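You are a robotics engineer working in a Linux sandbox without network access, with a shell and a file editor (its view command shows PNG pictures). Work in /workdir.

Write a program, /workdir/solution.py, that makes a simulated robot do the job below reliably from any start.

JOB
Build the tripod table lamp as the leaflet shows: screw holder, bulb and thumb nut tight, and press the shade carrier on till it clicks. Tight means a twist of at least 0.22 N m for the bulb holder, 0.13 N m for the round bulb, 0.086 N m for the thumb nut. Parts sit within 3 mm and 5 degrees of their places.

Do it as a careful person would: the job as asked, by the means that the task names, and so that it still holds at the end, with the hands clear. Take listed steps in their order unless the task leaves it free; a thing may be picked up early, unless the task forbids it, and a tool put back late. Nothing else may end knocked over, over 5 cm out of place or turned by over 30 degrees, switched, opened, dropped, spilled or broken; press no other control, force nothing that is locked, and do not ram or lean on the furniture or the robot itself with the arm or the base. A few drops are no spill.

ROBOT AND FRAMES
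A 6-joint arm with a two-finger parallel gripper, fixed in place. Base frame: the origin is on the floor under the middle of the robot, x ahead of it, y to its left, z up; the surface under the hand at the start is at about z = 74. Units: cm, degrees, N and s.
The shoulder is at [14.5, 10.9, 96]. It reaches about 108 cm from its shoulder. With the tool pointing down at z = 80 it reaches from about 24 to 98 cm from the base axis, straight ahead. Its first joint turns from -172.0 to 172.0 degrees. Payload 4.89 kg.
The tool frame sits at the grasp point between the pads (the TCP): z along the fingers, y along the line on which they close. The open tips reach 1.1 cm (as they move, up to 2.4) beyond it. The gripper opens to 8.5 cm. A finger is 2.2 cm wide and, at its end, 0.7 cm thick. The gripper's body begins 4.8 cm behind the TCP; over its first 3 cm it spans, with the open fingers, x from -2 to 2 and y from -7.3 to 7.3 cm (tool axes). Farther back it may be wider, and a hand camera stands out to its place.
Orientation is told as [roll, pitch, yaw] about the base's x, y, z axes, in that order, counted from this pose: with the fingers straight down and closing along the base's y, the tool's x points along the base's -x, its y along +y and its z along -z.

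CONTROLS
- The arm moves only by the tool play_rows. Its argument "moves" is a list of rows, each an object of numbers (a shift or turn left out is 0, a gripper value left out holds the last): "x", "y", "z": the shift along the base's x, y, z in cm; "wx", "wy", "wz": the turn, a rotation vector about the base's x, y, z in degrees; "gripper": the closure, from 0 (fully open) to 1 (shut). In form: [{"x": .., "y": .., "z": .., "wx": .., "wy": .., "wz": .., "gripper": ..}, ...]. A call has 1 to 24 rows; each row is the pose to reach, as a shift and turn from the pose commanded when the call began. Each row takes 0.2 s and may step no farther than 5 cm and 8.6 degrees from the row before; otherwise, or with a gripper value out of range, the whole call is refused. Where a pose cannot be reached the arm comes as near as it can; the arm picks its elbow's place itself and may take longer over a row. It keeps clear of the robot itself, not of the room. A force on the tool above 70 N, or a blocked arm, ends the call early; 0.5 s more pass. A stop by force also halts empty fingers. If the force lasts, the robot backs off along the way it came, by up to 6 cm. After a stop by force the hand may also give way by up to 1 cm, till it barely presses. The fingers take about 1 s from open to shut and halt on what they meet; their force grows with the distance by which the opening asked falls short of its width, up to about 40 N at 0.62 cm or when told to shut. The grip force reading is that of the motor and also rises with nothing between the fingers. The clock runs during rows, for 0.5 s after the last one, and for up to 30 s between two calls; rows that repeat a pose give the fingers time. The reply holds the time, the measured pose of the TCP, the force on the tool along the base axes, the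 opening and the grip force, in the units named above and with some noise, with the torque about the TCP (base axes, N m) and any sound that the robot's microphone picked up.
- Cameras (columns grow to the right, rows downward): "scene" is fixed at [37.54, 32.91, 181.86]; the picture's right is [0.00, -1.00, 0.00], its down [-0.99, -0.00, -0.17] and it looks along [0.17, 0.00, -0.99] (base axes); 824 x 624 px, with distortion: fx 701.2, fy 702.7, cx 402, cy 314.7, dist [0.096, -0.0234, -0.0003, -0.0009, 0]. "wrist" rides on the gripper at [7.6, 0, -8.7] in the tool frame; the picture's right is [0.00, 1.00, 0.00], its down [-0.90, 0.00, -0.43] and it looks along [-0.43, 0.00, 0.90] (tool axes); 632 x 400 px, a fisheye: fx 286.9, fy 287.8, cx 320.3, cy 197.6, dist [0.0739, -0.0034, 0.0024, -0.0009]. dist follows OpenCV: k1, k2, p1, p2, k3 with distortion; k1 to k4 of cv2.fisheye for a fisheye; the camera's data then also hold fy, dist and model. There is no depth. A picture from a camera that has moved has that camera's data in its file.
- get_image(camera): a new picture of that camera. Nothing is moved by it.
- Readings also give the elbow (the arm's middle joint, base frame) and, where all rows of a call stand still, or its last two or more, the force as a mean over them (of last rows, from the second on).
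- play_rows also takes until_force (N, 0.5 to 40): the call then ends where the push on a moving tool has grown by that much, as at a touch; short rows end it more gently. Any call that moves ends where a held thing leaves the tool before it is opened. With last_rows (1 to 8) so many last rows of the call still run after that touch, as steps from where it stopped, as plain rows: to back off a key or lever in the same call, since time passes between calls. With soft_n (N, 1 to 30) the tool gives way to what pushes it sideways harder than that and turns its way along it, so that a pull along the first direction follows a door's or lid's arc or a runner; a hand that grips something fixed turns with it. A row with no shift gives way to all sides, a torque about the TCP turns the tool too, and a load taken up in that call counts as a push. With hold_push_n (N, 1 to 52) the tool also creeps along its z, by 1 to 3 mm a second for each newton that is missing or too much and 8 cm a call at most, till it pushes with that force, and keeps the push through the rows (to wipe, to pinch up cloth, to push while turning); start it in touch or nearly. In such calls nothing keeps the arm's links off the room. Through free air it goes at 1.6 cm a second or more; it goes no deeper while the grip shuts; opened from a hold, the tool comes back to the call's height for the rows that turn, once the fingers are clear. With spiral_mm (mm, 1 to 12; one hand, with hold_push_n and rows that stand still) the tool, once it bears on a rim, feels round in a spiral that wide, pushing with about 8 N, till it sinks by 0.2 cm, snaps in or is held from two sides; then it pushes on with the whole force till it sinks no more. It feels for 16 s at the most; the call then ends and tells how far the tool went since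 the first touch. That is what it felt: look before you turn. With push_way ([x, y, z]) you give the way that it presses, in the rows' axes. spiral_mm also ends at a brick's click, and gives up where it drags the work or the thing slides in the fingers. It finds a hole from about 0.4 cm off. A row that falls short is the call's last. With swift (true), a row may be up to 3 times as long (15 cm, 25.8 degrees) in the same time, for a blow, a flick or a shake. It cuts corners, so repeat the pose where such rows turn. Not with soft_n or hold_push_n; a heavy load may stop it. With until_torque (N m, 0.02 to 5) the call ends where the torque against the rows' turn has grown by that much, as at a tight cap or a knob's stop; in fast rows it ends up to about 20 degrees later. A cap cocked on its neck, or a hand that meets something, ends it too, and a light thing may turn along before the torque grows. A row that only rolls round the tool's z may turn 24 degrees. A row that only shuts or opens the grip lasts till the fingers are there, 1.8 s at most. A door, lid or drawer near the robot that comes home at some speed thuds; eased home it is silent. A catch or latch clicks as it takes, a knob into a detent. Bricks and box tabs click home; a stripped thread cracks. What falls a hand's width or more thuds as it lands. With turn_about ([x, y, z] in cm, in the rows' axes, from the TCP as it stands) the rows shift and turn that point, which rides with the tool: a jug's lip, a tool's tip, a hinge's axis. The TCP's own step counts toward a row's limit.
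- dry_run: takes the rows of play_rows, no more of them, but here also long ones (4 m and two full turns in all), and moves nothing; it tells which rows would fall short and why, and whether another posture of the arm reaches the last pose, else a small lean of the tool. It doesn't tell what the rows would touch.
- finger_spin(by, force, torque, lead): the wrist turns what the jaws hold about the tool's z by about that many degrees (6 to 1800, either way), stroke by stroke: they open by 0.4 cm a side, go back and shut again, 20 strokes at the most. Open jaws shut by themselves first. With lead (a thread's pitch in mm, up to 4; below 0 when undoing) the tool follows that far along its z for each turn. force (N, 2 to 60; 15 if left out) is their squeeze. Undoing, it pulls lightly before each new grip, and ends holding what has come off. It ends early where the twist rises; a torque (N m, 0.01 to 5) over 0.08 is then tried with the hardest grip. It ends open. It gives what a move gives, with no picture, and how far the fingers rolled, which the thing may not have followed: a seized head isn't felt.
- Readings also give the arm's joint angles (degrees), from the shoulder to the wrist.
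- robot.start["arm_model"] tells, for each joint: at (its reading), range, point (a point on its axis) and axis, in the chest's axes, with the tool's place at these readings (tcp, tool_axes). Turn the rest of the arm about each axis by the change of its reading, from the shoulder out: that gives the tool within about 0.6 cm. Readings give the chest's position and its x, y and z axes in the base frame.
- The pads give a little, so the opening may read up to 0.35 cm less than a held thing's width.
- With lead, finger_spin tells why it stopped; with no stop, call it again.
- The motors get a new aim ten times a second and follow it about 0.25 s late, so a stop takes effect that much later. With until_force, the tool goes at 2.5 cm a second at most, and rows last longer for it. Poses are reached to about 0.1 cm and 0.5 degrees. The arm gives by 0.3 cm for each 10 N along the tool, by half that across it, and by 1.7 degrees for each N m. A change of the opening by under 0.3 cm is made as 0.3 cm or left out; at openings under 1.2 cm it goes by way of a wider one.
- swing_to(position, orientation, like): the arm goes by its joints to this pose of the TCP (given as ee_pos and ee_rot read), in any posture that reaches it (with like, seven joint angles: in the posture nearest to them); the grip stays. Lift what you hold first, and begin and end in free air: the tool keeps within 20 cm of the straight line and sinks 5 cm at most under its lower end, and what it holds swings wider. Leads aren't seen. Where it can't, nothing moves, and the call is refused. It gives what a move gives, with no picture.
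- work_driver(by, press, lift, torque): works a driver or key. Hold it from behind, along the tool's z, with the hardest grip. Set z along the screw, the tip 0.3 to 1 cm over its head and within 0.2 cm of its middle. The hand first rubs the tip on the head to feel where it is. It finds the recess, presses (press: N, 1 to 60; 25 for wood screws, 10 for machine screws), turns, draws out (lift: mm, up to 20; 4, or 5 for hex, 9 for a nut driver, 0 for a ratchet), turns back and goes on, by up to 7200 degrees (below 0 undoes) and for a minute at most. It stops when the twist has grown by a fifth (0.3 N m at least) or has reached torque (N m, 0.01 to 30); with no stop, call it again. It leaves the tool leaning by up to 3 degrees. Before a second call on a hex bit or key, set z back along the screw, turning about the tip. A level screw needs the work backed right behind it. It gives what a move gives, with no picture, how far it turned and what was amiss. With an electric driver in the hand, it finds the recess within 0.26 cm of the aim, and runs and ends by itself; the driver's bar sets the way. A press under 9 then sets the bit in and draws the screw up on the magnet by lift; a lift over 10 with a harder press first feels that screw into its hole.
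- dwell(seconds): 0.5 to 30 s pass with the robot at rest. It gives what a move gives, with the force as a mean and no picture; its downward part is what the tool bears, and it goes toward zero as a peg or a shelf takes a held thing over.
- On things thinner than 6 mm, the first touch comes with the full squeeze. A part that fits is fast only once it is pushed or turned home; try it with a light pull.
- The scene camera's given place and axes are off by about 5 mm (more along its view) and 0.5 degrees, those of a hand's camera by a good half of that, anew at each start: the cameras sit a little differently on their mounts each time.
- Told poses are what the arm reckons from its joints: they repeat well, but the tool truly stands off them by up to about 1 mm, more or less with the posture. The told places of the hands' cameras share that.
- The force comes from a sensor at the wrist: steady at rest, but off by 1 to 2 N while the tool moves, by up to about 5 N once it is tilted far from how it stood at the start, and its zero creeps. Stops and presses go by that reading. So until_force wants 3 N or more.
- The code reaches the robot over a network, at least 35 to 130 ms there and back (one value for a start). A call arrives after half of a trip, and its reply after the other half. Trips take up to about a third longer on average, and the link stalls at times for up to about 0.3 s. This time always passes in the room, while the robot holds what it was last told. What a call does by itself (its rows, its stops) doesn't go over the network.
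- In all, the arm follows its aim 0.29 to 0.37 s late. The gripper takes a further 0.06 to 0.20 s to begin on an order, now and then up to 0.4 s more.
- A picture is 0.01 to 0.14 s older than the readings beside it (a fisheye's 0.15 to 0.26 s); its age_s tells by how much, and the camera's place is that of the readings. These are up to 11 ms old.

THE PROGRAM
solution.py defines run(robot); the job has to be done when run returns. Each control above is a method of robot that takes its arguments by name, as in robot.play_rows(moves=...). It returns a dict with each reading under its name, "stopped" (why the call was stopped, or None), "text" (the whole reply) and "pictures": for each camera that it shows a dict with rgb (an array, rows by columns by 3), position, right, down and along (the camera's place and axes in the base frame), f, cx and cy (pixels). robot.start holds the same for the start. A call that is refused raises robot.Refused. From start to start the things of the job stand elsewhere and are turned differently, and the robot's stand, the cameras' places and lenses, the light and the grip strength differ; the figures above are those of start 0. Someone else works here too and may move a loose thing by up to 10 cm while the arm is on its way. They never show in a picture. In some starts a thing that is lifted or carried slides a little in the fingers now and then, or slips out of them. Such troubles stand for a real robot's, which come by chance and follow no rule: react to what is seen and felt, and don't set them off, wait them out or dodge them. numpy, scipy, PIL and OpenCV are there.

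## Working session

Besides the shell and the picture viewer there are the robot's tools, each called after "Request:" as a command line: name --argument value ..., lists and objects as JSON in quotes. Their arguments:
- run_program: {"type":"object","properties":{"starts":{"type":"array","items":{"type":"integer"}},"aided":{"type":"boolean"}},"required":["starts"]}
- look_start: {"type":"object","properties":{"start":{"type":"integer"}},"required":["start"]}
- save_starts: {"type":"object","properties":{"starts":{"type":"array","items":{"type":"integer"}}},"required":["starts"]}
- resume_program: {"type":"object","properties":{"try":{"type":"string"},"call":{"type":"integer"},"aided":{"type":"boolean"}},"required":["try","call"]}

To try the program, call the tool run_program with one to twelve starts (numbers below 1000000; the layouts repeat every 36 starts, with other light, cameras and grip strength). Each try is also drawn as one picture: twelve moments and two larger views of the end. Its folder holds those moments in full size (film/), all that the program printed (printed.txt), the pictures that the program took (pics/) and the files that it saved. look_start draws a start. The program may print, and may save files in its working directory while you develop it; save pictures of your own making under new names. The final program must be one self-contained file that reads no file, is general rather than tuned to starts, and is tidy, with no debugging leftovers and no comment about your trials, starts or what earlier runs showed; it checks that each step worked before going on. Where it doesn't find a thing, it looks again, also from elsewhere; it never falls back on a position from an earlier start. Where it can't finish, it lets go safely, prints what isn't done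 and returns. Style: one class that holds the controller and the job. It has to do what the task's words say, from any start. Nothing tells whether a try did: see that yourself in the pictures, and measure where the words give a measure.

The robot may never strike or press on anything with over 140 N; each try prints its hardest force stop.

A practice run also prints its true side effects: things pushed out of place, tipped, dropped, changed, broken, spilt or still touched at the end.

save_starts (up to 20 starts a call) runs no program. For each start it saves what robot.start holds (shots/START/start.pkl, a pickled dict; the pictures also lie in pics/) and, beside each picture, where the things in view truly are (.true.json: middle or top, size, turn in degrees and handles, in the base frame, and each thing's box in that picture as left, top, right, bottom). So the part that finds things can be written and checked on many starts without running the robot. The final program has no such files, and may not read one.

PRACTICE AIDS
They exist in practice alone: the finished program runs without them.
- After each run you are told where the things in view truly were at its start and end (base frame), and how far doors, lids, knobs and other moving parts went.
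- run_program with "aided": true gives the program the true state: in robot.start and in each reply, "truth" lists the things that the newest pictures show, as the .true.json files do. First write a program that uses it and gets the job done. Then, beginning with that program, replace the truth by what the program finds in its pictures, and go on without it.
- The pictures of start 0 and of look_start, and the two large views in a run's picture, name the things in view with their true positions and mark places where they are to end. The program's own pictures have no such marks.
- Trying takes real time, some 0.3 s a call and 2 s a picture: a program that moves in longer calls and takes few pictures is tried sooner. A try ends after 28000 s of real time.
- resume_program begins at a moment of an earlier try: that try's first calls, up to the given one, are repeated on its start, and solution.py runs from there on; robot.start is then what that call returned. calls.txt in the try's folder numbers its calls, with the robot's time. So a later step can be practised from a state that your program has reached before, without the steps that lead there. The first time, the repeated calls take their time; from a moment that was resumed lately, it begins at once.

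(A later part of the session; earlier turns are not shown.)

```bash
cd /workdir && cat src/c_vision.py
```

```text
# ---------------------------------------------------------------- pictures

FIELD_OF_VIEW = np.radians(62)
AREA = np.array([(-32.0, -52.0), (118.0, 112.0)])
LOWEST, TALLEST, LEAFLET_SLOPE = 7.5, 28.0, 1.85
GLIMPSED, SEEN, FOUND, SURE = 0.33, 0.42, 0.55, 0.72
CAMERA_PLACE, MOUNT_SLACK = np.array([7.6, 0, -8.7]), (0.5, 0.5, 0.5, 0.4, 0.4, 0.4)
SLICE_CELL, SLICE_HEIGHTS = 0.4, (0.7, 1.3, 2.0, 2.7, 3.4, 5.1, 9.6)


def make_view(picture, tool, gap):
    u, _, v = np.linalg.svd(np.column_stack([picture[k] for k in ("right", "down", "along")]))
    return dict(rgb=np.asarray(picture["rgb"], np.uint8), told=frame(u @ v, picture["position"]), tool=tool, gap=gap,
                focal=np.array([picture["f"], picture["fy"]]), middle=np.array([picture["cx"], picture["cy"]]),
                bend=np.r_[np.array(picture["dist"])[::-1], 1.0])


def project(view, points):
    """Fisheye pixels of points in the base frame."""
    p = (points - view["pose"][:3, 3]) @ view["pose"][:3, :3]
    radius = np.maximum(np.hypot(p[..., 0], p[..., 1]), 1e-9)
    off_axis = np.arctan2(radius, p[..., 2])
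    return p[..., :2] * (off_axis * np.polyval(view["bend"], off_axis ** 2) / radius)[..., None] * view["focal"] + view["middle"]


def sample(image, pixels, interpolation=cv2.INTER_LINEAR):
    """Values of an image at a 2-D array of pixels; zero outside it."""
    return cv2.remap(image, pixels.astype(np.float32), None, interpolation)


def blot(view, mask, spheres):
    """Clears the pixels of a mask that spheres cover."""
    local = apply(inverse(view["pose"]), spheres[:, :3])
    ranges = np.linalg.norm(local, axis=1)
    ahead = (ranges > 1.3 * spheres[:, 3]) & (local[:, 2] > 0.2 * ranges)
    sizes = 1.15 * view["focal"][0] * np.arcsin(spheres[ahead, 3] / ranges[ahead])
    for pixel, size in zip(project(view, spheres[ahead, :3]), sizes):
        cv2.circle(mask, (int(pixel[0]), int(pixel[1])), int(size) + 2, 0, -1)
    return mask


def aim(view, mount, doubt=0.1):
    """Sets a view's camera pose from the mount's correction and masks the hand in it."""
    view["pose"] = view["told"] @ mount
    mask = np.zeros(view["rgb"].shape[:2], np.uint8)
    rim = view["focal"][0] * FIELD_OF_VIEW * np.polyval(view["bend"], FIELD_OF_VIEW ** 2)
    cv2.circle(mask, tuple(int(c) for c in view["middle"]), int(rim), 1, -1)
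    mask[:3] = mask[-3:] = mask[:, :3] = mask[:, -3:] = 0
    hand = hand_spheres(round(view["gap"], 1))
    hand = hand[hand[:, 2] > -9]
    view["mask"] = blot(view, mask, np.c_[apply(view["tool"], hand[:, :3]), hand[:, 3] + doubt])


def table_colour(views, level):
    """The table's colour: what most of the surface within the arm's reach shows."""
    spots = np.array([[heading(b) * r + Z * level for b in range(0, 60)] for r in range(40, 80)])
    colours = np.vstack([sample(v["rgb"], project(v, spots))[sample(v["mask"], project(v, spots)) > 0] for v in views]) * 1.0
    warmth = (colours[:, 0] - colours[:, 2]) / (colours.sum(1) + 30)
    return np.median(colours[warmth < np.percentile(warmth, 50)], axis=0)


def develop(view, table):
    """Adds the lightness and warmth channels, in which the table is neutral grey, and tells golden from red."""
    rgb = view["rgb"] / table.astype(np.float32)
    light, red = rgb.mean(2), rgb[..., 0] - rgb[..., 2]
    view["channels"] = np.dstack([light, red / np.sqrt(light + 0.08)])
    view["golden"] = cv2.GaussianBlur(rgb[..., 1] - rgb[..., 2] - 0.28 * red, None, 1.0) > 0


def outline_in(view, thing, others):
    """The part of a thing's contour that neither it, nor the hand, nor other things hide."""
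    eye = view["pose"][:3, 3]
    local, tangents, weights = contour(thing, eye)
    points = apply(thing["pose"], local)
    seen = sample(view["mask"], project(view, points)[None], cv2.INTER_NEAREST)[0] > 0
    steps = np.r_[0.15, 0.3, np.arange(0.5, min(55, np.linalg.norm(centre(thing) - eye) + 8), 0.4)]
    rays = (points[seen, None] + unit(eye - points[seen])[:, None] * steps[:, None]).reshape(-1, 3)
    limits = np.tile(np.minimum(0.03 * steps, 0.1) - 0.05, seen.sum())
    hidden = part_distance(thing, rays, 0.05) < limits
    sight = unit(eye - centre(thing))
    for other in others:
        reach = sum(np.linalg.norm(part_box(t["kind"])[1]) for t in (thing, other))
        if other is not thing and np.linalg.norm(np.cross(centre(other) - centre(thing), sight)) < reach:
            hidden |= part_distance(other, rays, 0.15) < 0.15
    seen[seen] = ~hidden.reshape(-1, len(steps)).any(1)
    return local[seen], tangents[seen], weights[seen]


def find_edges(view, pixels, normals, weights, reach):
    """Offset and strength of the best edge across each contour point, within `reach` pixels."""
    steps = np.arange(-np.ceil(reach) - 1.5, np.ceil(reach) + 1.6, 0.5)
    lines = pixels[:, None] + normals[:, None] * steps[:, None]
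    along = (normals[:, ::-1] * [1, -1])[:, None]
    profile = sum(sample(view["channels"], lines + k * along, cv2.INTER_CUBIC) for k in (-1, 0, 1)) / 3
    slope = 2 * np.linalg.norm(ndimage.gaussian_filter1d(profile, 1.4, axis=1, order=1) * weights[:, None], axis=2)
    peaks = (slope[:, 1:-1] >= slope[:, 2:]) & (slope[:, 1:-1] >= slope[:, :-2])
    merit = np.minimum(slope[:, 1:-1], 0.2) * peaks * np.exp(-(steps[1:-1] / reach) ** 2)
    best, rows = merit.argmax(1) + 1, np.arange(len(pixels))
    a, b, c = (slope[rows, best + k] for k in (-1, 0, 1))
    offsets = steps[best] + 0.5 * np.clip(0.5 * (a - c) / np.minimum(a - 2 * b + c, -1e-9), -1, 1)
    return offsets, np.clip((b - 0.015) / 0.06, 0, 1) * (merit.max(1) > 0)


def compare(view, pose, outline, reach):
    """Contour points, how their edge offsets change as they move, the offsets and their strengths."""
    local, tangents, weights = outline
    points = apply(pose, local)
    pixels = project(view, points)
    rates = np.stack([project(view, points + 0.01 * axis) - pixels for axis in (X, Y, Z)], -1) / 0.01
    normals = unit(np.einsum("nij,nj->ni", rates, tangents @ pose[:3, :3].T))[:, ::-1] * [1, -1]
    slopes = np.einsum("ni,nij->nj", normals, rates)
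    reach = max(1.8, reach * np.median(np.linalg.norm(slopes, axis=1)))
    return (points, slopes, *find_edges(view, pixels, normals, weights, reach), reach)


def motion_rates(about, points, slopes):
    """Change of the edge offsets with shifts along and turns about a frame's axes."""
    return np.c_[slopes @ about[:3, :3], np.radians(np.cross(points - about[:3, 3], slopes) @ about[:3, :3])]


def adjust(group, views, about, slack, reaches, others=(), camera=(0,) * 6):
    """Moves a rigid group of things, and the camera on its mount, until contours lie on edges.

    The group may shift along and turn about the axes of the frame `about` by about `slack` (cm, degrees),
    the camera by about `camera`. Returns the correction to the mount.
    """
    slack, state = np.r_[slack, camera], np.zeros(12)
    starts, cameras = [thing["pose"] for thing in group], [view["pose"] for view in views]
    for stage, reach in enumerate(reaches):
        if stage % 3 == 0:
            outlines = [(thing, view, outline_in(view, thing, others)) for thing in group for view in views]
        blocks = []
        for thing, view, outline in outlines:
            if len(outline[0]) >= 5:
                points, slopes, offsets, strengths, pixels = compare(view, thing["pose"], outline, reach)
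                rates = np.c_[motion_rates(about, points, slopes), -motion_rates(view["pose"], points, slopes)]
                trust = strengths * min(1, 25 / len(points)) / 0.3 ** 2
                blocks.append(np.c_[rates * slack, offsets, trust, np.full(len(points), max(0.45, pixels / 4))])
        if not blocks:
            break
        table = np.vstack(blocks)
        rates, (offsets, trust, scale), change = table[:, :-3], table[:, -3:].T, 0 * state
        for _ in range(6):
            weighted = rates.T * trust / (1 + ((rates @ change - offsets) / scale) ** 2)
            change = np.linalg.solve(weighted @ rates + np.eye(12), weighted @ offsets - state)
        state += change
        for thing, start in zip(group, starts):
            thing["pose"] = about @ twist((state * slack)[:6]) @ inverse(about) @ start
        for view, pose in zip(views, cameras):
            view["pose"] = pose @ twist((state * slack)[6:])
    return twist((state * slack)[6:])


def agreement(thing, view, others=()):
    """Share of a thing's visible contour that lies on edges in a view, and the number of its points."""
    outline = outline_in(view, thing, others)
    if len(outline[0]) < 8:
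        return 0.0, 0
    _, slopes, offsets, strengths, _ = compare(view, thing["pose"], outline, 0.12)
    tolerance = np.maximum(0.9, 0.1 * np.linalg.norm(slopes, axis=1))
    return float(np.mean(strengths * np.exp(-(offsets / tolerance) ** 2))), len(offsets)


def score(group, views, others=()):
    """Share of all the things' contour points in all the views that lie on edges."""
    shares, counts = np.array([agreement(thing, view, others) for thing in group for view in views] + [(0, 4)]).T
    return float(shares @ counts / counts.sum())


def best_views(thing, views, most):
    """The nearest views that show a thing's middle."""
    spot = centre(thing)
    showing = [v for v in views if sample(v["mask"], project(v, spot)[None, None], cv2.INTER_NEAREST).any()]
    return sorted(showing, key=lambda v: np.linalg.norm(v["pose"][:3, 3] - spot))[:most]


def resting_slack(thing, shift=1.0, level=0.0):
    """Frame and slack for fitting a thing that rests on the table, or askew on something else."""
    pose, kind = thing["pose"], thing["kind"]
    if thing.get("askew"):
        return frame(pos=centre(thing)), (shift, shift, shift / 2, 6 * shift, 6 * shift, 10)
    if kind != "leg" and abs(pose[2, 2]) < 0.9:
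        axes = turn(Z, bearing(pose[:3, 2]))
        return frame(axes, centre(thing)), (shift, shift, 0.1, 8 * (kind in ("carrier", "shade")), 2, 10)
    return frame(pos=centre(thing)), (shift, shift, level, 0, 0, 10 * (kind in ("foot", "leg", "carrier", "shade")))


def grid(cell, height):
    xs, ys = (np.arange(low, high, cell) for low, high in AREA.T)
    return np.stack([*np.meshgrid(xs, ys, indexing="ij"), np.full((len(xs), len(ys)), height)], -1).astype(np.float32)


def tones(view):
    """How warm, how white and how blue each pixel is, from 0 to 1."""
    light, warmth = cv2.split(view["channels"])
    warm = cv2.GaussianBlur(warmth * np.sqrt(light + 0.08) / (light + 0.15), None, 0.7)
    around = cv2.medianBlur(np.clip(light * 110, 0, 255).astype(np.uint8), 71) / np.float32(110)
    white = np.clip((light / (around + 0.02) - 1.0) / 0.25, 0, 1) * np.clip((0.3 - abs(warm)) / 0.1, 0, 1)
    return np.dstack([np.clip((warm - 0.2) / 0.3, 0, 1) * view["golden"], white, np.clip((-warm - 0.15) / 0.25, 0, 1)])


def colour_slices(views, level):
    """For each height, how well all views agree that a cell is warm, white or blue."""
    grids = [grid(SLICE_CELL, level + height) for height in SLICE_HEIGHTS]
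    totals = np.zeros((len(grids), *grids[0].shape[:2], 4), np.float32)
    for view in views:
        image = np.dstack([np.log(0.1 + 0.9 * tones(view)), np.ones(view["mask"].shape, np.float32)]) * view["mask"][..., None]
        for total, cells in zip(totals, grids):
            total += sample(image, project(view, cells))
    return np.exp((totals[..., :3] - 1) / (totals[..., 3:] + 0.43))


def template(kind, rest):
    """For each slice that cuts a resting part, a mask that counts its inside up and its surroundings down."""
    surface = SHAPES[kind][0][1]
    pieces = [piece for piece in SHAPES[kind] if piece[1] == surface]
    middle = centre(part(kind, rest)) * [1, 1, 0]
    n = int((max(part_box(kind)[1]) + 2.5) / SLICE_CELL)
    cells = np.mgrid[-n:n + 1, -n:n + 1, 0:1].reshape(3, -1).T * SLICE_CELL + middle
    d = np.array([shape_distance(pieces, apply(inverse(rest), cells + Z * h)) for h in SLICE_HEIGHTS])
    inside = (d < 0.15).reshape(len(d), 2 * n + 1, -1)
    around = ((d > 0.6) & (d < 1.6)).reshape(inside.shape) & inside.any((1, 2))[:, None, None]
    masks = (inside / inside.sum() - around / around.sum()).astype(np.float32)
    return {i: mask for i, mask in enumerate(masks) if mask.any()}


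def proposals(kind, slices, level, count, upsets=()):
    """Likely resting poses of a kind of part, best first."""
    tone = {WHITE: 1, BLUE: 2}.get(SHAPES[kind][0][1], 0)
    planes = [np.ascontiguousarray(s[..., tone]) for s in slices]
    found = []
    for rest, period in [*RESTS[kind], *upsets]:
        masks = template(kind, rest)
        best, yaws = np.zeros_like(planes[0]), np.zeros_like(planes[0])
        for yaw in range(0, max(period, 1), 9 if kind in ("leg", "carrier", "shade") else 15):
            fit = 0
            for i, mask in masks.items():
                spin = cv2.getRotationMatrix2D((len(mask) // 2,) * 2, yaw, 1)
                fit = fit + cv2.filter2D(planes[i], -1, cv2.warpAffine(mask, spin, mask.shape))
            yaws[fit > best], best = yaw, np.maximum(best, fit)
        for i, j in np.argwhere((best == ndimage.maximum_filter(best, 11)) & (best > 0.05)):
            found.append((best[i, j], resting(kind, rest, yaws[i, j], [*(AREA[0] + SLICE_CELL * np.array([i, j])), level])))
    return [thing for _, thing in sorted(found, key=lambda f: -f[0])[:count]]


def face_sockets(foot, views):
    """Turns the foot's frame till its sockets lie on the dark holes."""
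    spots = apply(foot["pose"], [[heading(a + b) * SOCKET_RADIUS + Z * FOOT_TOP for a in range(120)] for b in (0, 120, 240)])
    light = sum(np.where(sample(v["mask"], project(v, spots)), sample(v["channels"], project(v, spots))[..., 0], 1) for v in views)
    foot["pose"] = foot["pose"] @ frame(turn(Z, ndimage.gaussian_filter1d(light.sum(0), 4, mode="wrap").argmin()))


def overlaps(a, b, share=0.2):
    """Whether two things would have to share much of their room."""
    if {a["kind"], b["kind"]} == {"bulb", "stand"} and not lies(a) and not lies(b):
        return False
    return max((part_distance(t, placed_spheres(u)[:, :3], 0.2) < 0.2).mean() for t, u in ((a, b), (b, a))) > share


def lookalikes(thing):
    """Other resting poses that show nearly the same outline."""
    kind, pose = thing["kind"], thing["pose"]
    if kind == "leg":
        along = unit([LEG_OFFSET, 0, -LEG_KINK])
        return [pose @ frame(turn(along, flip), along * slide) for flip in (0, 180) for slide in (-0.9, 0, 0.9)]
    if kind == "bulb" and lies(thing):
        globe = frame(pos=apply(pose, Z * GLOBE_HEIGHT))
        return [globe @ frame(turn(Z, yaw)) @ inverse(globe) @ pose for yaw in range(30, 360, 30)]
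    if kind == "carrier" and lies(thing):
        return [pose @ frame(turn(Z, roll)) for roll in (28, -28)]
    period = {"carrier": 180, "shade": 120}.get(kind, 0)
    return [pose @ frame(turn(Z, yaw)) for yaw in range(15, period, 15)]


def bulb_in(stand):
    return part("bulb", shifted(stand["pose"], STAND_FLOOR * Z))


def tried(thing, views, known):
    """Fits a proposed part to the views that show it best; returns its score and the part."""
    near = best_views(thing, views, 5)
    if len(near) < 2:
        return 0.0, thing
    if thing["kind"] == "foot":
        face_sockets(thing, near)
    if thing["kind"] == "stand":
        known = known + [bulb_in(thing)]
    adjust([thing], near, *resting_slack(thing), (0.7, 0.5, 0.35, 0.25, 0.15), known)
    return score([thing], near, known), thing


def detect(kind, count, views, slices, level, known):
    """Finds up to `count` loose parts of a kind, each checked by its outline in several views."""
    found, least = [], FOUND if SHAPES[kind][0][1] == WHITE else SEEN
    stood = [bulb_in(t) for t in known if (kind, t["kind"]) == ("bulb", "stand")]
    for thing in stood + proposals(kind, slices, level, 30):
        sure = [t for merit, t in found if merit > SURE]
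        if len(sure) < count and not any(overlaps(thing, t) for t in known + sure):
            found.append(tried(thing, views, known))
    chosen = []
    for merit, thing in sorted(found, key=lambda f: -f[0]):
        if merit > 0.7 * least and len(chosen) < count and not any(overlaps(thing, t) for t in known + chosen):
            rivals = [tried(part(kind, pose), views, known) for pose in lookalikes(thing)]
            merit, thing = max([(merit, thing)] + rivals, key=lambda f: f[0])
            chosen += [thing] * (merit > least)
    return chosen


def suspects(kind, views, slices, level, known):
    """The few likeliest places, apart from each other, of a part that may lie any way up."""
    guesses = proposals(kind, slices, level, 60, UPSETS.get(kind, ()))
    trials = [tried(thing, views, known) for thing in guesses if not any(overlaps(thing, other, 0.6) for other in known)]
    chosen = []
    for merit, thing in sorted(trials, key=lambda trial: -trial[0]):
        if merit > 0.22 and all(np.linalg.norm(centre(thing) - centre(other)) > 4 for other in chosen):
            chosen.append(thing)
    return chosen[:4]


def propped(thing, level):
    """Ways in which a part may lie askew, with one side or all of it on something low."""
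    kind, middle = thing["kind"], centre(thing)
    along = thing["pose"][:3, :3] @ [-0.37 * (kind == "leg"), 0, 1]
    for tilt, side in itertools.product((9, 18), (0, 180) if kind == "leg" else (0, 90, 180, 270)):
        pose = frame(turn(heading(bearing(along) + 90 + side), tilt), middle) @ shifted(thing["pose"], -middle)
        yield dict(part(kind, shifted(pose, (level - placed_spheres(part(kind, pose))[:, 2].min()) * Z)), askew=True)
    for height in (2 * LEG_THICK, FOOT_TOP):
        yield dict(part(kind, shifted(thing["pose"], height * Z)), askew=True)


def hole_evidence(thing, views):
    """Above zero if a part's holes show dark where they face the camera, below zero if they don't."""
    contrasts = []
    for (piece, _, ring), view in itertools.product(SHAPES[thing["kind"]], views):
        middle = ring.mean(0)
        if piece == "mark" and unit(apply(inverse(thing["pose"]), view["pose"][:3, 3]) - middle)[2] * np.sign(middle[2] - 0.1) > 0.35:
            rings = apply(thing["pose"], [middle + size * (ring - middle) for size in (0.4, 1.8)])
            inside, outside = sample(view["channels"], project(view, rings))[..., 0].mean(1)
            contrasts.append(0.85 - inside / max(outside, 0.05))
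    return 0.25 * np.clip(np.mean(contrasts or [0]), -0.5, 0.5)


def identify(guess, views, known, level):
    """The way of lying, at about a guess's place, that suits the views best: its score and the part."""
    kind, spot = guess["kind"], [*centre(guess)[:2], level]
    things = [resting(kind, rest, yaw, spot) for rest, period in RESTS[kind] + UPSETS.get(kind, [])
              for yaw in range(0, max(period, 1), 15 if kind in ("leg", "carrier", "shade") else 30)]
    trials = sorted((tried(thing, views, known) for thing in [guess] + things), key=lambda trial: -trial[0])
    trials += [tried(part(kind, pose), views, known) for pose in lookalikes(trials[0][1])]
    if max(merit for merit, _ in trials) < SURE:
        askew = [tried(thing, views, known) for _, flat in trials[:5] for thing in propped(flat, level)]
        trials += [(merit - 0.08, thing) for merit, thing in askew]
    return max(((merit + hole_evidence(thing, views), thing) for merit, thing in trials
                if not any(overlaps(thing, other) for other in known)), key=lambda trial: trial[0], default=(0, guess))


def bare_table(view):
    """Pixels that show bare table: wide, smooth, grey regions."""
    smooth = cv2.GaussianBlur(view["channels"], None, 1.5) * np.float32([1, 0.7])
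    slope = np.sqrt((cv2.Sobel(smooth, -1, 1, 0) ** 2 + cv2.Sobel(smooth, -1, 0, 1) ** 2).sum(2)) / 8
    plain = (slope < 0.019) & (abs(smooth[..., 1]) < 0.1) & (smooth[..., 0] > 0.35) & (view["mask"] > 0)
    plain = cv2.morphologyEx(plain.astype(np.uint8), cv2.MORPH_OPEN, np.ones((3, 3), np.uint8))
    _, labels, stats, _ = cv2.connectedComponentsWithStats(plain, connectivity=4)
    wide = np.flatnonzero(stats[:, cv2.CC_STAT_AREA] > 2500)
    bare = np.isin(labels, wide[wide > 0]).astype(np.uint8)
    return cv2.morphologyEx(cv2.dilate(bare, np.ones((3, 3), np.uint8)), cv2.MORPH_CLOSE, np.ones((5, 5), np.uint8))


def hull(mask):
    corners = cv2.convexHull(np.argwhere(mask)[:, ::-1].astype(np.int32))
    return cv2.fillConvexPoly(np.zeros(mask.shape, np.uint8), corners, 1) > 0


def rectangle(mask):
    corners = cv2.boxPoints(cv2.minAreaRect(np.argwhere(mask)[:, ::-1].astype(np.int32)))
    return cv2.fillConvexPoly(np.zeros(mask.shape, np.uint8), corners.round().astype(np.int32), 1) > 0


def pieces_of(mask, least):
    """A mask without its connected pieces of less than `least` cells."""
    labels, _ = ndimage.label(mask)
    return mask & (np.bincount(labels.ravel())[labels] >= least)


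def distances_to(thing, spots):
    """Distances of spots from a thing, as seen from above."""
    return KDTree(placed_spheres(thing)[:, :2]).query(spots[..., :2])[0]


def lean_back(heights, base):
    """Lowers the front of leaflets: tall things that lean away from a long, straight edge facing the robot."""
    labels, _ = ndimage.label(pieces_of(heights > 0.5 * TALLEST, 200))
    for label in range(1, labels.max() + 1):
        cells = np.argwhere(labels == label) + AREA[0] - base[:2]
        edges = []
        for back in bearing(cells.mean(0)) + np.arange(-60, 60.0):
            depths = cells @ heading(back)[:2]
            fronts = np.arange(depths.min(), depths.max(), 0.25)
            before, at, behind = (np.searchsorted(np.sort(depths), fronts + k) for k in (-2, 0, 2))
            lengths = (behind - 2 * at + before) / 2
            edges.append((lengths.max(), depths - fronts[lengths.argmax()]))
        length, depths = max(edges, key=lambda edge: edge[0])
        if length > 27:
            slope = np.where(depths > -1.5, np.maximum(2.0, LEAFLET_SLOPE * (depths + 1)), TALLEST)
            heights[labels == label] = np.minimum(heights[labels == label], slope)


def obstacle_heights(views, known, level, base):
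    """Heights of all that isn't a known part, and where the table is bare, in cells of 1 cm.

    A spot is free down to the lowest line of sight that passes over it to bare table. Beyond the
    table's outline and the robot's own surroundings stand walls.
    """
    ground = grid(1.0, level)
    votes = []
    for view in views:
        usable = view["mask"].copy()
        for thing in known:
            blot(view, usable, placed_spheres(thing) + [0, 0, 0, 0.4])
        votes.append(sample(np.dstack([bare_table(view) * usable, usable]).astype(np.float32), project(view, ground)))
    bare, seen = sum(votes).transpose(2, 0, 1)
    table = pieces_of(bare > 0.45 * np.maximum(seen, 1), 1000)
    if not table.any():
        raise RuntimeError("no table in sight")
    ranges = np.linalg.norm(ground[..., :2] - base[:2], axis=-1)
    outline = hull(table | ndimage.binary_erosion(rectangle(table)) & (ranges > 75))
    for thing in known:
        under = distances_to(thing, ground) < 2.2
        table |= ndimage.binary_fill_holes(under) & outline
    blocked = pieces_of(ndimage.binary_opening(outline & ~table & ((seen > 0.5) | (ranges > 42)), np.ones((2, 2))), 7)
    heights = np.where(blocked, TALLEST, 0.0)
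    for height in np.arange(LOWEST, TALLEST, 2.0):
        for view, vote in zip(views, votes):
            eye = view["pose"][:3, 3]
            ends = eye[:2] + (ground[..., :2] - eye[:2]) * (eye[2] - level) / max(eye[2] - level - height, 1)
            through = sample(vote[..., 0] * table, (ends - AREA[0])[..., ::-1]) > 0.9
            heights[through] = np.minimum(heights[through], height)
    lean_back(heights, base)
    heights[~hull(outline | (ranges < 38))] = np.inf
    return heights, outline & ~blocked


def distance_field(heights):
    """Signed distance from the obstacles, in cells of 1 cm above the table."""
    free = heights[..., None] <= np.arange(50)
    return np.where(free, ndimage.distance_transform_edt(free), 1 - ndimage.distance_transform_edt(~free)) - 0.6
```

```bash
cd /workdir && cat src/d_arm.py src/e_grasps.py
```

```text
# ---------------------------------------------------------------- arm and clearance

BODY_CORNER, BODY_RADIUS, SELF_MARGIN = (14.0, -6.5), 20.0, 3.0


def arm_layout(start):
    """Link lengths and joint ranges, read from the arm's own description."""
    model = start["arm_model"]
    point = np.array(model["point"]) + start["chest position"]
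    tcp = np.array(model["tcp"]) + start["chest position"]
    side = heading(model["at"][0] + 90)
    flat = point - np.outer((point - point[0]) @ side, side)
    return dict(
        base=point[0],
        upper=np.linalg.norm(flat[3] - flat[1]),
        fore=np.linalg.norm(flat[4] - flat[3]),
        link=np.linalg.norm(flat[6] - flat[5] + np.array(model["axis"][6]) * ((flat[5] - flat[6]) @ model["axis"][6])),
        hand=(tcp - point[5]) @ model["axis"][6],
        offset=(point[5] - point[0]) @ side,
        limits=np.delete(np.array(model["range"]), 2, axis=0))


def arm_chain(arm, q):
    """Tool pose at these joint angles, and the corner points of the arm."""
    out, side = heading(q[0]), heading(q[0] + 90)
    a, b, c, d = np.radians([q[1], q[1] + q[2], q[1] + q[2] - q[3], q[4]])
    elbow = arm["base"] + arm["upper"] * (np.sin(a) * out + np.cos(a) * Z)
    first = elbow + arm["fore"] * (np.sin(b) * out + np.cos(b) * Z)
    link = np.cos(c) * out - np.sin(c) * Z
    second = first + arm["offset"] * side
    third = second + arm["link"] * link
    z = np.cos(d) * side - np.sin(d) * (np.sin(c) * out + np.cos(c) * Z)
    x = turn(z, q[5]) @ -link
    tool = frame(np.column_stack([x, np.cross(z, x), z]), third + arm["hand"] * z)
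    return tool, (elbow, first, second, third)


def arm_joints(arm, tool):
    """Joint angles for a tool pose, elbow up and well within all limits, or None."""
    z = tool[:3, 2]
    third = tool[:3, 3] - arm["hand"] * z - arm["base"]
    radius = np.hypot(*third[:2])
    if radius < 1.7 * arm["offset"]:
        return None
    q1 = bearing(third) - np.degrees(np.arcsin(arm["offset"] / radius))
    out, side = heading(q1), heading(q1 + 90)
    pitch = np.arctan2(-z @ out, -z[2])
    link = np.cos(pitch) * out - np.sin(pitch) * Z
    first = third - arm["link"] * link
    reach, rise, a, b = first @ out, first[2], arm["upper"], arm["fore"]
    bend = (reach ** 2 + rise ** 2 - a * a - b * b) / (2 * a * b)
    if not np.cos(np.radians(160)) < bend < np.cos(np.radians(14)):
        return None
    q3 = np.arccos(bend)
    q2 = np.arctan2(reach, rise) - np.arctan2(b * np.sin(q3), a + b * bend)
    q6 = np.arctan2(np.cross(-link, tool[:3, 0]) @ z, -link @ tool[:3, 0])
    q = np.r_[q1, np.degrees([q2, q3, q2 + q3 - pitch, np.arccos(np.clip(z @ side, -1, 1)), q6])]
    inside = np.all(q > arm["limits"][:, 0] + 3) and np.all(q < arm["limits"][:, 1] - 3)
    return q if inside and 15 < q[4] < 143 else None


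def finger_reach(gap):
    """How far the finger tips stand beyond the TCP at this opening."""
    return 1.1 + 5.75 * (np.sqrt(1 - ((gap / 2 - 0.57) / 5.75) ** 2) - 0.765)


def beads(a, b, radius, step=None):
    """A row of spheres (x, y, z, radius) that covers a capsule."""
    n = int(np.ceil(np.linalg.norm(np.subtract(b, a)) / (step or radius))) + 1
    return np.c_[np.linspace(a, b, n), np.full(n, radius)]


@functools.lru_cache(maxsize=None)
def hand_spheres(gap):
    """Spheres that fill the hand, in the tool frame."""
    end, half = finger_reach(gap), gap / 2
    swing = np.radians(40) - np.arcsin((half - 0.57) / 5.75)
    crank = (3.06 + 3.15 * np.cos(swing) + 0.38 * np.sin(swing), -8.35 + 3.15 * np.sin(swing) - 0.38 * np.cos(swing))
    knuckle, hinge = (half + 2.55, end - 5.1), (half + 0.75, end - 4.45)
    links = [((half + 0.38, end - 0.33), (half + 0.38, end - 3.75), 0.38, (-0.77, 0, 0.77)),
             ((half + 0.75, end - 3.5), knuckle, 0.55, (-0.55, 0.55)),
             (knuckle, crank, 0.6, (-0.8, 0.8)),
             (crank, (3.06, -8.35), 0.7, (0,)),
             (hinge, (1.32, -7.75), 0.6, (-1.35, 0, 1.35))]
    rows = [beads((x, s * a[0], a[1]), (x, s * b[0], b[1]), radius, 0.7)
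            for a, b, radius, offsets in links for x in offsets for s in (-1, 1)]
    rows += [beads((0, -1.8, -7.0), (0, 1.8, -7.0), 2.1), beads((0, 0, -10.5), (0, 0, -20), 4.1, 2),
             beads((3, 0, -12), (6.5, 0, -10.7), 1.0), beads((8.2, 0, -10), (8.2, 0, -10), 2.3)]
    rows += [beads((x, y, -8.6), (x, y, -11.2), 1.2) for x in (-4.2, -5.5) for y in (-0.7, 0.7)]
    return np.vstack(rows)


def robot_spheres(arm, q, gap, load=None):
    """Spheres that fill the arm, the hand and its load, and how much nearer the robot may come to itself."""
    tool, (elbow, first, second, third) = arm_chain(arm, q)
    side = second - first
    hand = hand_spheres(round(gap, 1))
    hand = hand if load is None else np.vstack([hand, load])
    hand = np.c_[apply(tool, hand[:, :3]), hand[:, 3]]
    links = np.vstack([beads(arm["base"] + side, elbow + side, 6.0), beads(elbow, first, 5.0)])
    leeway = min((cdist(hand[:, :3], links[:, :3]) - links[:, 3] - hand[:, 3:]).min() - SELF_MARGIN,
                 *((end[:2] - BODY_CORNER).max() for end in (elbow, elbow + side)),
                 *(np.hypot(*(joint - arm["base"])[:2]) - BODY_RADIUS for joint in (first, second, third)))
    return np.vstack([hand, links[4:], beads(first - 0.22 * side, first + 0.22 * side, 7.0, 3), beads(first, second, 5.0, 3),
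                      beads(second - 0.2 * (third - second), third, 4.7, 3),
                      beads(third - 2 * tool[:3, 2], third + 4 * tool[:3, 2], 4.7, 3)]), leeway


def straight(start, end, step):
    """Poses along a straight line, no more than `step` cm and 7 degrees apart."""
    way = difference(start, end)
    n = int(max(np.linalg.norm(way[:3]) / step, np.linalg.norm(way[3:]) / 7)) + 1
    return [moved(start, way * (i + 1) / n) for i in range(n)]


def joint_distance(a, b):
    """The most, in cm, that the tool can travel between two sets of joint angles."""
    return abs(b - a) @ [1.7, 1.5, 1.1, 0.6, 0.6, 0.4]


def joint_steps(a, b):
    """Joint angles from a to b in steps that move the tool by less than a row may."""
    return np.linspace(a, b, int(joint_distance(a, b) / 4) + 2)[1:]


def cheapest_path(lengths, surcharge):
    """Nodes on the cheapest way from node 0 to node 1; a link's surcharge is worked out only when it is wanted."""
    priced = set()
    while True:
        total, before = csgraph.dijkstra(lengths, indices=0, return_predecessors=True)
        if total[1] == np.inf:
            return None
        path = [1]
        while path[0]:
            path.insert(0, before[path[0]])
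        links = list(zip(path, path[1:]))
        unpriced = [link for link in links[-1:] + links if link not in priced]
        if not unpriced:
            return path
        priced.add(unpriced[0])
        lengths[unpriced[0]] += surcharge(*unpriced[0])


def thinned(start, poses):
    """Leaves out the poses that a row of at most 4 cm and 7 degrees can pass over."""
    kept = [start]
    for pose, following in zip(poses, poses[1:]):
        if not alike(kept[-1], following, 4, 6.9):
            kept.append(pose)
    return kept[1:] + poses[-1:]


def backed(tool, distance):
    return shifted(tool, -distance * tool[:3, 2])


def leaning(azimuth, tilt, roll=0):
    """Orientation of a tool that points down, leant towards an azimuth, then rolled."""
    return turn(Z, azimuth) @ turn(Y, -tilt) @ turn(Z, roll) @ TOOL_DOWN


# ---------------------------------------------------------------- grasps and seats

# Round parts: width between the pads, and how low on the part the finger tips go.
ROUND_GRIPS = {"foot": (0.98, 14.6), "hub": (5.7, 0.35), "holder": (4.46, 1.2), "bulb": (3.85, GLOBE_HEIGHT - 1.2),
               "shade": (2.36, 9.82), "nut": (2.66, 0.55)}

# The width and the height at which they are taken when they lie on the side, and when they stand on the head.
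UPSET_GRIPS = {"hub": ((5.7, 1.0), (5.7, 1.0)), "holder": ((4.46, 2.1), (5.6, 0.2)), "nut": ((2.66, 1.15), (2.66, 1.0))}


def seat_on(base, height, entry, looks, beside=0.0, travel=0.0):
    """How a part goes onto its base: its height there when set down, how far it enters, the heights above
    that at which to look, how far beside the hole to feel for the rim, and its way when screwed or pressed."""
    return SimpleNamespace(base=base, height=height, entry=entry, looks=looks, beside=beside, travel=travel)


SEATS = {"leg": seat_on("foot", SOCKET_FLOOR + LEG_HALF, 1.4, (3.0,), 1.2),
         "hub": seat_on("foot", 13.0, 2.0, (5.0,)),
         "holder": seat_on("hub", 2.4, 0.8, (3.0,), 0.9, 0.4),
         "bulb": seat_on("holder", 2.85, 0.7, (2.8,), 1.25, 0.8),
         "carrier": seat_on("holder", 1.3, 2.05, (9.0, 3.2), travel=0.9),
         "shade": seat_on("carrier", SADDLE_TOP - BOSS_BOTTOM, 2.0, (13.0, 4.0)),
         "nut": seat_on("shade", BOSS_TOP + 0.53, 0.27, (2.4,), 0.7, 0.53)}
STAND_SEAT = seat_on("stand", STAND_FLOOR, 1.6, (3.5,), 1.35)
SEAT_YAWS = {"carrier": range(30, 360, 60), "shade": range(60, 360, 120)}

# Shifts in cm along and across the hand camera's line of sight by which a part feels for its hole, in turn.
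PROBES = sorted(((0.11 * i, 0.11 * j) for i in range(-3, 4) for j in range(-2, 3) if np.hypot(i, 1.5 * j) < 3.4),
                key=lambda step: np.hypot(step[0], 1.5 * step[1]))
LEG_PROBES = ((-0.45, -0.3), (-1.05, -0.3), (0.15, -0.3), (-0.6, -0.7))
LEG_TILT = 21

# Screwed parts: the thread's pitch in mm, the twist in N m to which they are tightened, and how far in cm
# the hand bears down meanwhile, so that what lies beneath doesn't turn along.
THREADS = {"holder": (1.5, 0.33, 0.5), "bulb": (2.6, 0.2, 0.25), "nut": (0.85, 0.15, 0.45)}


def grasp(rot, tips, width, cost=0.0):
    """A hold on a part: the tool's pose in the part's frame, with the finger tips' middle at `tips`."""
    return dict(pose=frame(rot, tips - rot[:, 2] * finger_reach(width)), width=width, opening=width + 1.3, cost=cost)


def tool_axes(z, y):
    return np.column_stack([np.cross(y, z), y, z])


def round_grasps(kind, tilts):
    width, low = ROUND_GRIPS[kind]
    for tilt, azimuth in itertools.product(tilts, range(0, 360, 20)):
        rot = leaning(azimuth, tilt)
        inset = 1.1 - min(abs(tilt) / 40, 0.5)
        corner = Z * low - np.sign(tilt or 1) * inset * heading(azimuth)
        yield grasp(rot, corner - np.sign(tilt or 1) * 1.1 * rot[:, 0], width, abs(tilt) / 40)


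def upset_grasps(thing, turning):
    """Holds across a round part that lies on its side or head; those for turning it over lean half the way."""
    up, kind = thing["pose"][2, :3], thing["kind"]
    on_head = up[2] < -0.7
    width, height = UPSET_GRIPS[kind][int(on_head)]
    tilts = ((135, 128, 142) if on_head else (45, 52, 59, 38)) if turning else range(45, 181, 15)
    for tilt, azimuth, flip, past in itertools.product(tilts, range(0, 360, 20), (0, 180), (0.8, 0.45, 0.15)):
        rot = leaning(azimuth, tilt, flip)
        if rot[:, 2] @ up < -0.55 and abs(rot[:, 1] @ up) < 0.2:
            yield grasp(rot, Z * height + past * rot[:, 2], width, 1.8 - past + rot[:, 2] @ up + 3 * abs(rot[:, 1] @ up))


def leg_grasps(leg, final):
    """Holds on a lying leg's slanted middle; the final ones lean so that it can be stood up."""
    middle = unit([LEG_OFFSET, 0, -LEG_KINK])
    up = max((side * face for face in (Y, np.cross(middle, Y)) for side in (1, -1)), key=lambda face: leg["pose"][2, :3] @ face)
    width = 2 * (LEG_WIDTH if up[1] else LEG_THICK)
    choices = [(50, 1.0, 0, 0), (56, 1.5, 0, 0.15), (60, 2.0, 0, 0.3)]
    if not final:
        choices = [(slope, offset + np.sign(slope - 90), 0, abs(slope - 90) / 40 + abs(offset) / 6)
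                   for slope in (89, 75, 60, 45, 105, 120, 135) for offset in (0, 2, -2, 3.6, -3.6)]
        choices += [(slope, 0, roll, 2.5) for slope in (89, 70, 110) for roll in (16, -16)]
    for end, (slope, offset, roll, cost) in itertools.product((1, -1), choices):
        along = end * middle
        z = np.cos(np.radians(slope)) * along - np.sin(np.radians(slope)) * up
        rot = tool_axes(z, np.cross(up, along))
        rot = turn(along, roll) @ (rot if rot[:, 0] @ along > 0 else tool_axes(z, -rot[:, 1]))
        depth = 0.5 - abs(roll) / 30
        hold = grasp(rot, along * offset - depth * up + np.sign(90 - slope) * 1.1 * rot[:, 0], width, cost)
        yield hold
        if not final:
            yield dict(hold, opening=width + 0.7, cost=cost + 0.8)


def lying_bulb_grasps(bulb, final):
    """Holds on the globe; the final ones lean towards the cap, so that the bulb can be stood up."""
    up = bulb["pose"][2, :3]
    across = unit(np.cross(up, Z))
    pitches = (28, 18, 38) if final else range(-50, 51, 10)
    for pitch, yaw, roll, flip in itertools.product(pitches, (0, 15, -15), (0,) if final else (0, 12, -12, 22, -22), (1, -1)):
        y = turn(up, yaw) @ across
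        spin = turn(np.cross(y, up), roll)
        rot = spin @ tool_axes(turn(y, pitch) @ -up, flip * y)
        past = 1.1 - abs(roll) / 35 - max(abs(pitch) - 30, 0) / 80
        cost = abs(pitch - 28 * final) / 50 + abs(yaw) / 40 + abs(roll) / 20 + 0.3 * final * (rot[2, 0] > 0)
        yield grasp(rot, Z * GLOBE_HEIGHT + past * rot[:, 2], ROUND_GRIPS["bulb"][0], cost)


def carrier_grasps(carrier, final):
    """Holds across both wires, or across the ring where the wires lie one above the other."""
    up = carrier["pose"][2, :3]
    roll = np.degrees(np.arcsin(np.clip(up[0], -1, 1))) * np.sign(up[1])
    if not lies(carrier):
        holds = [(X, 6.0, 1.0, 5.66, 0)]
    elif abs(roll) > 32:
        holds = [(unit(np.cross(up, Z)), 0.9, 1.0, 5.36, 0)]
    else:
        holds = [(heading(-share * roll), height, past + abs(share * roll) / 35, 5.28 * heading(share * roll)[0] + 0.38,
                  share + 1.1 - past)
                 for share, height in ((0, 4.5), (0, 3.5), (0.25, 3.3), (0.5, 3.3), (0.65, 2.6)) for past in (1.1, 0.85, 0.6)]
    slopes = (75, 65, 85, 55, 45) if final else range(45, 150, 10)
    for (y, height, past, width, cost), slope, side, flip in itertools.product(holds, slopes, (1, -1), (1, -1)):
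        rot = tool_axes(turn(side * y, slope) @ -Z, flip * y)
        awkward = abs(slope - (75 if final else 100)) / 60 + 0.4 * final * (rot[2, 0] > 0)
        if rot[:, 2] @ up < -0.1:
            yield grasp(rot, Z * height + past * rot[:, 2], width, cost + awkward)


def wire_grasps(carrier):
    """Holds on one wire of a lying carrier, for which the hand needs little room and may lean well aside."""
    up = carrier["pose"][2, :3]
    for side, lean, slope, flip in itertools.product((1, -1), (0, 20, -20, 35, -35), (90, 65, 115), (1, -1)):
        y = turn(Z, lean) @ unit(np.cross(up, Z))
        rot = tool_axes(turn(y, slope) @ Z, flip * y)
        yield grasp(rot, np.array([2.64 * side, 0, 4.5]) + 0.6 * rot[:, 2], 0.38, 2.5 + abs(lean) / 60)


def grasps(thing, final):
    """Holds by which a part can be fitted (final), or just carried to a better place."""
    kind = thing["kind"]
    if kind == "leg":
        return list(leg_grasps(thing, final))
    if kind == "carrier":
        return [*carrier_grasps(thing, final), *(wire_grasps(thing) if lies(thing) and not final else ())]
    if kind == "bulb" and lies(thing):
        return list(lying_bulb_grasps(thing, final))
    if kind in UPSET_GRIPS and upset(thing):
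        return list(upset_grasps(thing, final))
    if not final:
        return list(round_grasps(kind, (0, 12, 24, 34, -24, -36, -48)))
    return list(round_grasps(kind, {"shade": (0, 8, 16, 24), "hub": (0, 10, 20)}.get(kind, (0,))))


def seat_poses(kind, seat, foot_yaw=0, taken=()):
    """Poses that a part may take on its base, in the base's frame, in which the foot is turned by `foot_yaw`."""
    if kind != "leg":
        return [frame(turn(Z, foot_yaw + yaw), Z * seat.height) for yaw in SEAT_YAWS.get(kind, range(0, 360, 20))]
    upright = [frame(turn(Z, a), heading(a) * (SOCKET_RADIUS - LEG_OFFSET) + Z * seat.height) for a in (0, 120, 240)]
    return [pose @ frame(turn(Y, flip)) for pose in upright for flip in (0, 180)
            if all(np.linalg.norm(pose[:3, 3] - spot) > 2 for spot in taken)]


def leading_corner(pose, hold):
    """The corner of an upright leg's lower end that is farthest from the hand and the rod, and the two ways to it."""
    ahead, outward = pose[:3, 1] * (1 if hold["pose"][1, 2] > -0.3 else -1), pose[:3, 0] * np.sign(pose[2, 2])
    return tip(part("leg", pose)) + LEG_THICK * ahead + LEG_WIDTH * outward, ahead, outward


def above(kind, place, hold, lift):
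    """Tool pose that holds a part over its place; an upright leg is tilted over its leading corner."""
    tool = place @ hold["pose"]
    if kind == "leg" and abs(place[2, 2]) > 0.9:
        corner, ahead, outward = leading_corner(place, hold)
        tool = frame(turn(np.cross(Z, ahead + outward), LEG_TILT), corner) @ shifted(tool, -corner)
    return shifted(tool, lift * Z)


def standing_leg_grasps(leg):
    """Holds from above on the two faces of a leg that stands in its socket."""
    upright = turn(Y, 90 - 90 * np.sign(leg["pose"][2, 2]))
    return [dict(grasp(upright @ leaning(azimuth, 0), upright @ [-0.8, 0, 2.9], 2 * LEG_THICK), opening=3.8) for azimuth in (0, 180)]
```

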